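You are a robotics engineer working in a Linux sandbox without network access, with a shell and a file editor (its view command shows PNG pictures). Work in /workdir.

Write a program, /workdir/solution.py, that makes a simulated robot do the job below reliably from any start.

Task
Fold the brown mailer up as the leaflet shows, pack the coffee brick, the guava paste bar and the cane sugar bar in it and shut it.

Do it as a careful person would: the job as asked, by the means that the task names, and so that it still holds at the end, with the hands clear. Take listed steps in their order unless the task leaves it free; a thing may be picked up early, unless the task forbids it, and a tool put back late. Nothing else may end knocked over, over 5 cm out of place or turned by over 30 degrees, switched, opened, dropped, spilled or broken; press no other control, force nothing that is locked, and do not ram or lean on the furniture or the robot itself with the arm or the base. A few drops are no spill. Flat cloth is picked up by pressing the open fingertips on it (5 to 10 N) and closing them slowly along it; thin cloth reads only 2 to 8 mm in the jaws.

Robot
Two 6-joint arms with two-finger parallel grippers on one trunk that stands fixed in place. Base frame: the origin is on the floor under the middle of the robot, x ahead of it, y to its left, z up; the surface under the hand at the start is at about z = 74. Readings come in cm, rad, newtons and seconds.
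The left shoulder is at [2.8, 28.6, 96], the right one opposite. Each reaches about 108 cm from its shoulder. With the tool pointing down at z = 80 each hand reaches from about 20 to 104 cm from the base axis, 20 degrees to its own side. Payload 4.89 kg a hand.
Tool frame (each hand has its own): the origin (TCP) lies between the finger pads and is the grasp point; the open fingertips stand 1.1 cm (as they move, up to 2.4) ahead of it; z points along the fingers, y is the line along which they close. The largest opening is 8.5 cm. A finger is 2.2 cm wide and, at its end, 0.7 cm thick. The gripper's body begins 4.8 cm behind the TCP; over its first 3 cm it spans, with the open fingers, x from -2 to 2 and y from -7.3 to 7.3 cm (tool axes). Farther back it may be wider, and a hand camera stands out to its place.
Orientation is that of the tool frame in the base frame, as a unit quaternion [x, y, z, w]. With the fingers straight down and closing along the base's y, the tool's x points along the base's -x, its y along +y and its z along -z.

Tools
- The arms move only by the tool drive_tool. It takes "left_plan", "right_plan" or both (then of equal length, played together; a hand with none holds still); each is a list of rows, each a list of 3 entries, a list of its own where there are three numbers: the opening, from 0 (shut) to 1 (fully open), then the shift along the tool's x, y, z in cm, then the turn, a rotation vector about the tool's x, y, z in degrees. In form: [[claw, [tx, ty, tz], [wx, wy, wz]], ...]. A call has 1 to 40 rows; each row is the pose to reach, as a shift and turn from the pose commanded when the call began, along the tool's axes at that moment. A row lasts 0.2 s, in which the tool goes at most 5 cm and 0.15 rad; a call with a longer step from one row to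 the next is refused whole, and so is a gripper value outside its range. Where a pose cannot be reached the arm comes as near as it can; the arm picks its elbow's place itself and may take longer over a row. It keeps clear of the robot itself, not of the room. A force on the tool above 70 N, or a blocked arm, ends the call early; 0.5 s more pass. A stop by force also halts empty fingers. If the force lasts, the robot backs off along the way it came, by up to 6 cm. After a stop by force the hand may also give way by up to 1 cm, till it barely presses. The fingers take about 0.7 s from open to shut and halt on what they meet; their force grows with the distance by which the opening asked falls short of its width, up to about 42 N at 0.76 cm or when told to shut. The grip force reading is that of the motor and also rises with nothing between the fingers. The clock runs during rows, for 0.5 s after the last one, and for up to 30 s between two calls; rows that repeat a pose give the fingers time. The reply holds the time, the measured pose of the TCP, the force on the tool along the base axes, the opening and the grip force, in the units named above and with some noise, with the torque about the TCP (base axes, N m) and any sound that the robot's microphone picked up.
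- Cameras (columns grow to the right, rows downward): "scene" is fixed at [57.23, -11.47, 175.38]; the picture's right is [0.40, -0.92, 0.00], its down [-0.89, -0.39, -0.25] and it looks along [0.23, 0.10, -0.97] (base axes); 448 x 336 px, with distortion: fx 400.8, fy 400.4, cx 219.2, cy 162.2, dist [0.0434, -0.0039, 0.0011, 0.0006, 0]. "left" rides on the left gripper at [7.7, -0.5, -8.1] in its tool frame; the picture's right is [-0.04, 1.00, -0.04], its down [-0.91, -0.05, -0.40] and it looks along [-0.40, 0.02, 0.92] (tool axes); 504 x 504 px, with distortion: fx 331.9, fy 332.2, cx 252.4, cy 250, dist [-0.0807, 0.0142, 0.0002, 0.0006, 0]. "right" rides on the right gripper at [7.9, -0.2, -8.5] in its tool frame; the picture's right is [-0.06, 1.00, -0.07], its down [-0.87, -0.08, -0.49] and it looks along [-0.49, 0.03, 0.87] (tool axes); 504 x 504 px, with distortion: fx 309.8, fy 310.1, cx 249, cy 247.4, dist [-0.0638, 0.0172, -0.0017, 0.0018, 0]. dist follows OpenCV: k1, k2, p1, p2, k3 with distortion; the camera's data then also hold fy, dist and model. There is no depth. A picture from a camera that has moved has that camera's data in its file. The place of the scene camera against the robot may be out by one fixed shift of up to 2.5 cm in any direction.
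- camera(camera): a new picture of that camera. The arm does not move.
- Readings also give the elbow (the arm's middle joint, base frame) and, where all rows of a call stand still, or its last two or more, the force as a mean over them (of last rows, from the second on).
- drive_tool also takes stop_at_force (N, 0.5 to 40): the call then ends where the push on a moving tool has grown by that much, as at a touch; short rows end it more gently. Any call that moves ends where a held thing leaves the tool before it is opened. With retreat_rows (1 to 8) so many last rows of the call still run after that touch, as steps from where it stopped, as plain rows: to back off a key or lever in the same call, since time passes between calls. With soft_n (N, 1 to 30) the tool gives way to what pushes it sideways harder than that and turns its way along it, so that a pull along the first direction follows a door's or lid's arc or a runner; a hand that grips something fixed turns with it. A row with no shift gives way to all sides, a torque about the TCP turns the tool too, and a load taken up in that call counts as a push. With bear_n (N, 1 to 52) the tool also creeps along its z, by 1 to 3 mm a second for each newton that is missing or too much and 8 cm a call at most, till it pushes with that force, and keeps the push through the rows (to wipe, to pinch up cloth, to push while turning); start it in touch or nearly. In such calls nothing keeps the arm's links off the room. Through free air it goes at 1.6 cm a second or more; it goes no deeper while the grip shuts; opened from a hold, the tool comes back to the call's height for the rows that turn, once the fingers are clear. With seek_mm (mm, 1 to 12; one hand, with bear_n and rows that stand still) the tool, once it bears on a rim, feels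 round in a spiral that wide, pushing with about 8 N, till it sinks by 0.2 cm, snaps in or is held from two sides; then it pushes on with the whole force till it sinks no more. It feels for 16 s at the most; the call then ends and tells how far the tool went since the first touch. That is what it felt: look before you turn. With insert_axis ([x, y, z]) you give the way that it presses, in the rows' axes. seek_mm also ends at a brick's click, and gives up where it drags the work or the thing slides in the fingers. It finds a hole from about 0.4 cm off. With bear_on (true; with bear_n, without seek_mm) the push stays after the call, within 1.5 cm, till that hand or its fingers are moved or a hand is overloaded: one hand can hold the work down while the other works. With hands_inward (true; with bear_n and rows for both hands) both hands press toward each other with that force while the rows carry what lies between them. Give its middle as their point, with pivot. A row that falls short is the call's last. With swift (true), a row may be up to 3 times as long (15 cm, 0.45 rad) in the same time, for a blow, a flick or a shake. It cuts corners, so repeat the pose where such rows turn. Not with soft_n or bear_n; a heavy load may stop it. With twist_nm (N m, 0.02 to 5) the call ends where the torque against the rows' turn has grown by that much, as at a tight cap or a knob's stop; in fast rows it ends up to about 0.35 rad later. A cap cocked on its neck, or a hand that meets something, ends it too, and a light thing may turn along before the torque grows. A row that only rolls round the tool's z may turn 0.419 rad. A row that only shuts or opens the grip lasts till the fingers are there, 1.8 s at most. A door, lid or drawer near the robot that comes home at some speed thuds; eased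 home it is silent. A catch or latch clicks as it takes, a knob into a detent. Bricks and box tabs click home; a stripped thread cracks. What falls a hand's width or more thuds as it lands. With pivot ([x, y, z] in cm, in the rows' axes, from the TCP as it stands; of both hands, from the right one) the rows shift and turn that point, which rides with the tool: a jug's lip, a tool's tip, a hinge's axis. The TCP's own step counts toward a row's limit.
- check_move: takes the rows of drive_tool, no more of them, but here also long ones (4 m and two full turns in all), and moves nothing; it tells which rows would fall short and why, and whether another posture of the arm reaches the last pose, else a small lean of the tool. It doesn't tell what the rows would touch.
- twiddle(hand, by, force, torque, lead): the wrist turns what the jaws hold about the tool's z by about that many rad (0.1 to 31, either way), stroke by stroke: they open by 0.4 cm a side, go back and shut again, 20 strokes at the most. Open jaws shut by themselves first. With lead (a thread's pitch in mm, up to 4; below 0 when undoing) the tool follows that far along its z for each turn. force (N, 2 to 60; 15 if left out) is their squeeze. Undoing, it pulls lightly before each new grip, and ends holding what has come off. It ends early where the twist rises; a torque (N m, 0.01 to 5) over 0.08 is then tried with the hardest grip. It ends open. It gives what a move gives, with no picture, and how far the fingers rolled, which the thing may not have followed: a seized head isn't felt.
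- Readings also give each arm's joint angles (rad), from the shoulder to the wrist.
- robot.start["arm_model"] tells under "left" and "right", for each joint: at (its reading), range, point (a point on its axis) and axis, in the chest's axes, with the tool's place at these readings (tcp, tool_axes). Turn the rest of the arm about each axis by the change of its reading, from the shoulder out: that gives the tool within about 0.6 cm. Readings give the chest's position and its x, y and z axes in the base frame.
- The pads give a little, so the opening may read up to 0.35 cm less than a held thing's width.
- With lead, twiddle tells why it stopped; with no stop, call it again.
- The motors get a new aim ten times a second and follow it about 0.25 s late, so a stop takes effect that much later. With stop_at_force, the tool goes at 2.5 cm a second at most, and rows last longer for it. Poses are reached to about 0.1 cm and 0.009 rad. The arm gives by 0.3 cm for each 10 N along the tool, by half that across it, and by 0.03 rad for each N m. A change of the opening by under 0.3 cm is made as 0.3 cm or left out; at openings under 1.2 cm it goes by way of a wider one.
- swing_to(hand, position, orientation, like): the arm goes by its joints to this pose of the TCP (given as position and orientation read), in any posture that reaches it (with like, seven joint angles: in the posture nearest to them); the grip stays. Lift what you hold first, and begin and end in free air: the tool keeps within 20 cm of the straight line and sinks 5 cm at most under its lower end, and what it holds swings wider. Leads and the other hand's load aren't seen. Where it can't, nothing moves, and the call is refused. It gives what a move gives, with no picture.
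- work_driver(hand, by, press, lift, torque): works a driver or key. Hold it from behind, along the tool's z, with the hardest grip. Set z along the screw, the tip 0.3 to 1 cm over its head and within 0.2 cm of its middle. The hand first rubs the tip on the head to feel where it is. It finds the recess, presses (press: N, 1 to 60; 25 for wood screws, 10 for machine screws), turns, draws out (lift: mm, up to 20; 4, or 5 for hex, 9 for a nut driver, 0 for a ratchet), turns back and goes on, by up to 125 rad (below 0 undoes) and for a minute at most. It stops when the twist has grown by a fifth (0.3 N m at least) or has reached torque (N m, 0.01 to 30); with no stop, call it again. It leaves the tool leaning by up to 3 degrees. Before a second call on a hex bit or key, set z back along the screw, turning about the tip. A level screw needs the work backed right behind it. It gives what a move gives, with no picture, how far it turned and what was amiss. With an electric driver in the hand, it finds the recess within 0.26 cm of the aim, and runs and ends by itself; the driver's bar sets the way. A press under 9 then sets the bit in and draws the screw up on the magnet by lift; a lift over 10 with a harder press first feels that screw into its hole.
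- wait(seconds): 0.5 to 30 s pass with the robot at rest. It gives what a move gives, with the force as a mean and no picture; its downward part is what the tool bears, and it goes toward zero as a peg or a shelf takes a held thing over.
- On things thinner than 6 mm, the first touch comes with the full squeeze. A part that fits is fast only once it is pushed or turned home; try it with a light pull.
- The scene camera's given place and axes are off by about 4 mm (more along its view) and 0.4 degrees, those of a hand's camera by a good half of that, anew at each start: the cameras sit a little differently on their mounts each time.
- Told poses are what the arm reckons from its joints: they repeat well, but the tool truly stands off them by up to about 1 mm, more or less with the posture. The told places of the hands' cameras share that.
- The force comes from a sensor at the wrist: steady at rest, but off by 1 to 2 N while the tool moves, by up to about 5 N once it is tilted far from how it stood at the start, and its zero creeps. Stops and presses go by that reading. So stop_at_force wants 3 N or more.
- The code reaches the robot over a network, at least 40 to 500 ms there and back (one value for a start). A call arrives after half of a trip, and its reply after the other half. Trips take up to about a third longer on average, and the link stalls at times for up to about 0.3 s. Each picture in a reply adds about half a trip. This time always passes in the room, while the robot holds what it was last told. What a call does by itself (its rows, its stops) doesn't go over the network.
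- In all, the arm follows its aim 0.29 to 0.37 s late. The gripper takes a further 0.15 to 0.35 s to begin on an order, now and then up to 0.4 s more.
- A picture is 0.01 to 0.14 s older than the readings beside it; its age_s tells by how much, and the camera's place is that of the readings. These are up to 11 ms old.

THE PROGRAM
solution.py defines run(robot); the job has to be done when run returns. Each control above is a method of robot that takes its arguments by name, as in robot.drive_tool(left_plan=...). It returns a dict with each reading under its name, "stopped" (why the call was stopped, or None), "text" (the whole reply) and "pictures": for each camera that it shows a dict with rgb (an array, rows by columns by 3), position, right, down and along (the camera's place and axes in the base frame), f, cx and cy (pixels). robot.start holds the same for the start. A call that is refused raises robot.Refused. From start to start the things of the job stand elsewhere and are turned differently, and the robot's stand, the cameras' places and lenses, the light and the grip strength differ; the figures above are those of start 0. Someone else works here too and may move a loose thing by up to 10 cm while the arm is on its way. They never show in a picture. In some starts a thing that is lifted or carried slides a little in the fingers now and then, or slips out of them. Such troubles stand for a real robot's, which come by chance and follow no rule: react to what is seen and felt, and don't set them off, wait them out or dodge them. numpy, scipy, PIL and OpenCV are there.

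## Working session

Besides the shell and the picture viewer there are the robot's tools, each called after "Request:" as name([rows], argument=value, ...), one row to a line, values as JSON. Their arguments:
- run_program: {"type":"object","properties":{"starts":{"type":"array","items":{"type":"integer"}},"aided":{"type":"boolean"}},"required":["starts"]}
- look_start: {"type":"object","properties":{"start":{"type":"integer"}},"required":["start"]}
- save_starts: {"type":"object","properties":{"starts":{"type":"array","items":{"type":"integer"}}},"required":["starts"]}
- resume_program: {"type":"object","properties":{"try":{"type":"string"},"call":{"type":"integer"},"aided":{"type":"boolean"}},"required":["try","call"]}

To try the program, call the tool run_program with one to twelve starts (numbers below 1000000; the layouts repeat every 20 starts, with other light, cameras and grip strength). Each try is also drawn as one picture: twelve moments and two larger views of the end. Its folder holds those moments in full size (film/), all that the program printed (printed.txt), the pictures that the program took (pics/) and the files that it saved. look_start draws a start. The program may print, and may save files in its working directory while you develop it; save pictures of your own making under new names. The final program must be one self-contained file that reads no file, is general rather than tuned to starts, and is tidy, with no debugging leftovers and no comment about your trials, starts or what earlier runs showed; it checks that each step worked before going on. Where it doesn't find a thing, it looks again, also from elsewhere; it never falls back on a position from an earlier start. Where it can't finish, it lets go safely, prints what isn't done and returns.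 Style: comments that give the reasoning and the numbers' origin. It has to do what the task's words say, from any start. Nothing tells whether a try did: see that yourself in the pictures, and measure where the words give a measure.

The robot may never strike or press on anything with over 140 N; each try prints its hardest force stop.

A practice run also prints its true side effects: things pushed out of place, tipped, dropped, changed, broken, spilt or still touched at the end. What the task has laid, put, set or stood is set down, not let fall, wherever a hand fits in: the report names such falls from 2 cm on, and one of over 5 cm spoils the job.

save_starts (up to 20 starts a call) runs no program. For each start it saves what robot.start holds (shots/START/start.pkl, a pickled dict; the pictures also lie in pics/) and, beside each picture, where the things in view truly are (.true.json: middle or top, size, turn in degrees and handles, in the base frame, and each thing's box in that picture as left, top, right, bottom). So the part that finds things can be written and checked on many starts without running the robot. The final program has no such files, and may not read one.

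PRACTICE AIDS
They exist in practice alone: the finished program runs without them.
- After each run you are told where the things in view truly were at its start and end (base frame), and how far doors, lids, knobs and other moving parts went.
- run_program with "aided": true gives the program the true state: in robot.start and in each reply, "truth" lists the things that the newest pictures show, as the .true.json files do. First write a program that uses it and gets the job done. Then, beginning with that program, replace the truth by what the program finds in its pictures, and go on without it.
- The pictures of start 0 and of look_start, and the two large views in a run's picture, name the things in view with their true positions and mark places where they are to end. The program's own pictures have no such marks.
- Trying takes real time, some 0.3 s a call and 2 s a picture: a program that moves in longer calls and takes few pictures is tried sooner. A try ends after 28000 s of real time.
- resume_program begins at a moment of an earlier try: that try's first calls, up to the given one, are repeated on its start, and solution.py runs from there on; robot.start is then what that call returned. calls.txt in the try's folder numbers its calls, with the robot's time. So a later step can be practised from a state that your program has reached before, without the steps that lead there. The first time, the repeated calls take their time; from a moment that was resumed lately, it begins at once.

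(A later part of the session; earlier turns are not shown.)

View /workdir/runs/049_start1002/pics/354_left.png

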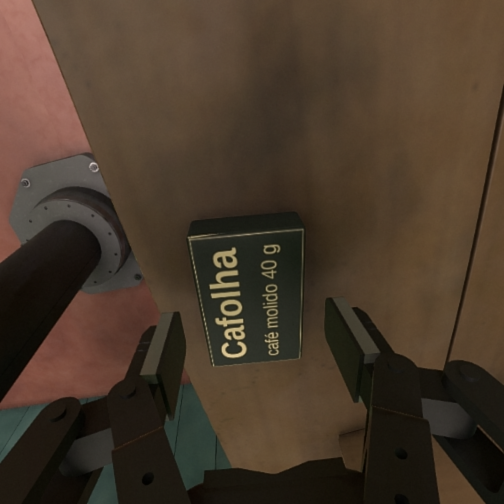

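Request:
run_program(starts=[1002,1003,1012], aided=true)

```text
start 1002: the program ran to its end; ended at 519 s after 242 calls; force stops 0; side effects: none; picture: runs/050_start1002/film.png
truly, at the start (base frame, cm): brown mailer middle [59.9, -13.2, 74.8], turned -90.0 degrees; coffee brick middle [52.8, 13.2, 75.6], turned 76.0 degrees; brown mailer inside top [60.3, -13.2, 75.0], turned -90.0 degrees; guava paste bar middle [73.6, -46.8, 75.5], turned -141.0 degrees; cane sugar bar middle [51.6, -48.8, 75.6], turned -114.0 degrees; brown mailer left wall top middle [60.0, 3.0, 74.8], turned to -0.0 degrees (shut 90.0, open 0.0); brown mailer left inner wall middle [60.0, 6.5, 74.8], turned to -0.0 degrees (shut 90.0, open 0.0); brown mailer right inner wall middle [59.7, -32.9, 74.8], turned to -0.0 degrees (shut 90.0, open 0.0); brown mailer left outer wall middle [59.9, -0.6, 74.8], turned to -0.0 degrees (shut 90.0, open 0.0); brown mailer left back ear middle [68.2, -2.0, 74.8], turned to 0.0 degrees (shut 90.0, open 0.0); brown mailer right wall top middle [59.7, -29.4, 74.8], turned to -0.0 degrees (shut 90.0, open 0.0); brown mailer left lid wing middle [76.5, -2.7, 74.8], turned to 0.0 degrees (shut 90.0, open 0.0); brown mailer left front ear middle [51.7, -1.9, 74.8], turned to -0.0 degrees (shut 90.0, open 0.0); brown mailer right outer wall middle [59.8, -25.8, 74.8], turned to -0.0 degrees (shut 90.0, open 0.0); brown mailer right front ear middle [51.5, -24.4, 74.8], turned to -0.0 degrees (shut 90.0, open 0.0); brown mailer back wall middle [68.3, -13.3, 74.8], turned to -0.0 degrees (shut 90.0, open 0.0)
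truly, at the end (base frame, cm): brown mailer middle [60.2, -12.8, 74.8], turned -90.0 degrees; coffee brick middle [52.8, 13.2, 75.6], turned 76.0 degrees; brown mailer inside top [60.6, -12.8, 75.0], turned -90.0 degrees; guava paste bar middle [73.6, -46.8, 75.5], turned -141.0 degrees; cane sugar bar middle [51.6, -48.8, 75.6], turned -114.0 degrees; brown mailer right wall top middle [60.2, -21.8, 81.3], turned to 94.7 degrees (shut 90.0, open 0.0); brown mailer right lid wing middle [65.5, -23.3, 86.3], turned to -0.5 degrees (shut 90.0, open 0.0); brown mailer right outer wall middle [60.2, -22.1, 78.1], turned to 89.6 degrees (shut 90.0, open 0.0); brown mailer right inner wall middle [60.2, -21.4, 78.1], turned to 84.7 degrees (shut 90.0, open 0.0); brown mailer tuck flap middle [65.4, -12.7, 94.2], turned to 0.4 degrees (shut 90.0, open 0.0); brown mailer front wall middle [55.1, -12.8, 78.0], turned to 90.1 degrees (shut 90.0, open 0.0); brown mailer lid middle [65.4, -12.7, 86.3], turned to 0.8 degrees (shut 90.0, open 0.0)
truly, parts that move: brown mailer left wall top turns from 90 (shut) to 0 (open) degrees: -0 at the start, -0.4 to 94.6 on the way, 93.8 at the end; brown mailer left inner wall turns from 90 (shut) to 0 (open) degrees: -0 at the start, -0 to 99.8 on the way, 85.5 at the end; brown mailer right inner wall turns from 90 (shut) to 0 (open) degrees: -0 at the start, -0 to 110.1 on the way, 84.7 at the end; brown mailer left outer wall turns from 90 (shut) to 0 (open) degrees: -0 at the start, -0 to 90.4 on the way, 89.6 at the end; brown mailer left back ear turns from 90 (shut) to 0 (open) degrees: 0 at the start, -76.2 to 159.3 on the way, 89.4 at the end; brown mailer right wall top turns from 90 (shut) to 0 (open) degrees: -0 at the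 start, -0.3 to 94.7 on the way, 94.7 at the end; brown mailer left lid wing turns from 90 (shut) to 0 (open) degrees: 0 at the start, 0 to 1.7 on the way, 0 at the end; brown mailer left front ear turns from 90 (shut) to 0 (open) degrees: -0 at the start, -73 to 166.4 on the way, 89.5 at the end
Trouble: the coffee brick was not found.
Trouble: the coffee brick was not found.
Not done: packing the coffee brick, packing the guava paste bar, packing the cane sugar bar, tuck flap, first

start 1003: the program ran to its end; ended at 661 s after 325 calls; force stops 0; side effects: none; picture: runs/050_start1003/film.png
truly, at the start (base frame, cm): brown mailer middle [76.0, 3.3, 73.2], turned -107.0 degrees; coffee brick middle [67.0, 33.6, 74.1], turned -82.0 degrees; brown mailer inside top [76.4, 3.2, 73.3], turned -107.0 degrees; guava paste bar middle [74.9, -37.0, 73.8], turned -80.0 degrees; cane sugar bar middle [83.0, -29.4, 73.9], turned -29.0 degrees; brown mailer left front ear middle [71.3, 16.4, 73.2], turned to -0.0 degrees (shut 90.0, open 0.0); brown mailer front wall middle [67.9, 5.7, 73.2], turned to 0.0 degrees (shut 90.0, open 0.0); brown mailer left outer wall middle [79.6, 15.4, 73.2], turned to -0.0 degrees (shut 90.0, open 0.0); brown mailer left wall top middle [80.6, 18.8, 73.2], turned to -0.0 degrees (shut 90.0, open 0.0); brown mailer left inner wall middle [81.6, 22.2, 73.2], turned to -0.0 degrees (shut 90.0, open 0.0); brown mailer right front ear middle [64.8, -5.1, 73.2], turned to -0.0 degrees (shut 90.0, open 0.0); brown mailer left back ear middle [87.1, 11.7, 73.2], turned to 0.0 degrees (shut 90.0, open 0.0); brown mailer back wall middle [84.0, 0.9, 73.2], turned to -0.0 degrees (shut 90.0, open 0.0); brown mailer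 right outer wall middle [72.4, -8.8, 73.2], turned to -0.0 degrees (shut 90.0, open 0.0); brown mailer right wall top middle [71.4, -12.2, 73.2], turned to -0.0 degrees (shut 90.0, open 0.0); brown mailer right inner wall middle [70.4, -15.6, 73.2], turned to -0.0 degrees (shut 90.0, open 0.0)
truly, at the end (base frame, cm): brown mailer middle [76.1, 3.7, 73.2], turned -107.0 degrees; brown mailer right wall top middle [73.4, -4.9, 79.7], turned to 94.7 degrees (shut 90.0, open 0.0); brown mailer left wall top middle [78.8, 12.3, 79.7], turned to 88.4 degrees (shut 90.0, open 0.0); brown mailer right outer wall middle [73.3, -5.3, 76.5], turned to 89.6 degrees (shut 90.0, open 0.0); brown mailer left outer wall middle [78.9, 12.6, 76.5], turned to 89.6 degrees (shut 90.0, open 0.0); brown mailer right inner wall middle [73.6, -4.6, 76.5], turned to 84.7 degrees (shut 90.0, open 0.0); brown mailer right lid wing middle [73.9, -4.0, 77.1], turned to 95.4 degrees (shut 90.0, open 0.0); brown mailer left inner wall middle [78.7, 11.9, 76.6], turned to 90.9 degrees (shut 90.0, open 0.0); brown mailer left lid wing middle [78.7, 11.2, 77.1], turned to 95.2 degrees (shut 90.0, open 0.0); brown mailer lid middle [76.2, 3.7, 79.5], turned to 91.4 degrees (shut 90.0, open 0.0); brown mailer front wall middle [71.2, 5.2, 76.4], turned to 89.2 degrees (shut 90.0, open 0.0); brown mailer tuck flap middle [71.5, 5.1, 76.4], turned to 88.2 degrees (shut 90.0, open 0.0); brown mailer back wall middle [81.0, 2.2, 76.5], turned to 91.1 degrees (shut 90.0, open 0.0)
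truly, parts that move: brown mailer left front ear turns from 90 (shut) to 0 (open) degrees: -0 at the start, -69.3 to 166.8 on the way, 89.4 at the end; brown mailer front wall turns from 90 (shut) to 0 (open) degrees: 0 at the start, 0 to 160.1 on the way, 89.2 at the end; brown mailer left outer wall turns from 90 (shut) to 0 (open) degrees: -0 at the start, -0 to 90.4 on the way, 89.6 at the end; brown mailer left wall top turns from 90 (shut) to 0 (open) degrees: -0 at the start, -0.4 to 97.2 on the way, 88.4 at the end; brown mailer left inner wall turns from 90 (shut) to 0 (open) degrees: -0 at the start, -0 to 101.1 on the way, 90.9 at the end; brown mailer right front ear turns from 90 (shut) to 0 (open) degrees: -0 at the start, -69.3 to 163.7 on the way, 89.5 at the end; brown mailer left back ear turns from 90 (shut) to 0 (open) degrees: 0 at the start, -76.4 to 160 on the way, 89.4 at the end; brown mailer back wall turns from 90 (shut) to 0 (open) degrees: -0 at the start, -0 to 162 on the way, 91.1 at the end
The mailer is folded, packed and shut.

start 1012: the program ran to its end; ended at 718 s after 360 calls; force stops 0; side effects: none; picture: runs/050_start1012/film.png
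truly, at the start (base frame, cm): brown mailer middle [63.9, -5.4, 73.9], turned -62.0 degrees; coffee brick middle [63.5, -32.8, 74.8], turned -21.0 degrees; brown mailer inside top [64.3, -5.2, 74.1], turned -62.0 degrees; guava paste bar middle [87.6, -22.6, 74.6], turned -28.0 degrees; cane sugar bar middle [54.4, 39.0, 74.6], turned 76.0 degrees; brown mailer left inner wall middle [54.6, 12.0, 73.9], turned to -0.0 degrees (shut 90.0, open 0.0); brown mailer left wall top middle [56.3, 8.9, 73.9], turned to -0.0 degrees (shut 90.0, open 0.0); brown mailer right inner wall middle [73.3, -22.7, 73.9], turned to -0.0 degrees (shut 90.0, open 0.0); brown mailer left back ear middle [65.9, 8.5, 73.9], turned to 0.0 degrees (shut 90.0, open 0.0); brown mailer left outer wall middle [58.0, 5.7, 73.9], turned to -0.0 degrees (shut 90.0, open 0.0); brown mailer right wall top middle [71.6, -19.6, 73.9], turned to -0.0 degrees (shut 90.0, open 0.0); brown mailer right front ear middle [62.0, -19.2, 73.9], turned to -0.0 degrees (shut 90.0, open 0.0); brown mailer left lid wing middle [73.5, 11.8, 73.9], turned to 0.0 degrees (shut 90.0, open 0.0); brown mailer right outer wall middle [69.9, -16.4, 73.9], turned to -0.0 degrees (shut 90.0, open 0.0); brown mailer left front ear middle [51.3, 0.6, 73.9], turned to -0.0 degrees (shut 90.0, open 0.0); brown mailer right back ear middle [76.5, -11.4, 73.9], turned to 0.0 degrees (shut 90.0, open 0.0)
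truly, at the end (base frame, cm): brown mailer middle [64.3, -6.2, 73.9], turned -66.0 degrees; brown mailer left wall top middle [60.6, 2.1, 80.4], turned to 94.2 degrees (shut 90.0, open 0.0); brown mailer right wall top middle [67.9, -14.4, 80.4], turned to 93.7 degrees (shut 90.0, open 0.0); brown mailer left outer wall middle [60.5, 2.4, 77.2], turned to 89.6 degrees (shut 90.0, open 0.0); brown mailer left inner wall middle [60.8, 1.7, 77.2], turned to 85.2 degrees (shut 90.0, open 0.0); brown mailer left lid wing middle [61.2, 1.2, 77.8], turned to 94.9 degrees (shut 90.0, open 0.0); brown mailer right outer wall middle [68.1, -14.7, 77.2], turned to 89.6 degrees (shut 90.0, open 0.0); brown mailer right inner wall middle [67.8, -14.0, 77.2], turned to 85.7 degrees (shut 90.0, open 0.0); brown mailer right lid wing middle [67.7, -13.4, 77.8], turned to 94.9 degrees (shut 90.0, open 0.0); brown mailer lid middle [64.3, -6.1, 80.2], turned to 91.4 degrees (shut 90.0, open 0.0); brown mailer front wall middle [59.5, -8.3, 77.1], turned to 89.3 degrees (shut 90.0, open 0.0); brown mailer tuck flap middle [59.8, -8.1, 77.1], turned to 88.2 degrees (shut 90.0, open 0.0); brown mailer back wall middle [68.9, -4.1, 77.2], turned to 91.1 degrees (shut 90.0, open 0.0); leaflet middle [100.9, 19.3, 87.0], turned -83.0 degrees
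truly, parts that move: brown mailer left inner wall turns from 90 (shut) to 0 (open) degrees: -0 at the start, -0 to 109.6 on the way, 85.2 at the end; brown mailer left wall top turns from 90 (shut) to 0 (open) degrees: -0 at the start, -0.3 to 96.3 on the way, 94.2 at the end; brown mailer right inner wall turns from 90 (shut) to 0 (open) degrees: -0 at the start, -0 to 109.7 on the way, 85.7 at the end; brown mailer left back ear turns from 90 (shut) to 0 (open) degrees: 0 at the start, -74.8 to 161.7 on the way, 89.5 at the end; brown mailer left outer wall turns from 90 (shut) to 0 (open) degrees: -0 at the start, -0 to 90.4 on the way, 89.6 at the end; brown mailer right wall top turns from 90 (shut) to 0 (open) degrees: -0 at the start, -0.4 to 97.4 on the way, 93.7 at the end; brown mailer right front ear turns from 90 (shut) to 0 (open) degrees: -0 at the start, -64.2 to 163.8 on the way, 89.4 at the end; brown mailer left lid wing turns from 90 (shut) to 0 (open) degrees: 0 at the start, -0.4 to 170.9 on the way, 94.9 at the end
Trouble: the front wall did not come up.
The mailer is folded, packed and shut.
```

```bash
cd /workdir && ls && wc -l src/*.py
```

```text
build.sh
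ck.py
dry.py
dryall.sh
e1.py
ed.py
ev.py
evall.py
geo.py
gh.py
gl.py
gs.py
gv.py
last.sh
lg.sh
lib0.py
looks.py
low.py
low_extra.py
model0.py
mont.py
old
ortho.py
pics
runs
s1.py
s2.py
s2_038.py
sc.py
shots
show.py
solution.py
src
start0
t2.py
t3.py
t4.py
tab.py
v
vis0.py
wall.json
wall.py
wall_extra.py
x_room.py
x_scoop.py
  202 src/a_model.py
  227 src/b_arms.py
  457 src/c_eyes.py
  908 src/d_job.py
   88 src/z_dev.py
 1882 total
```

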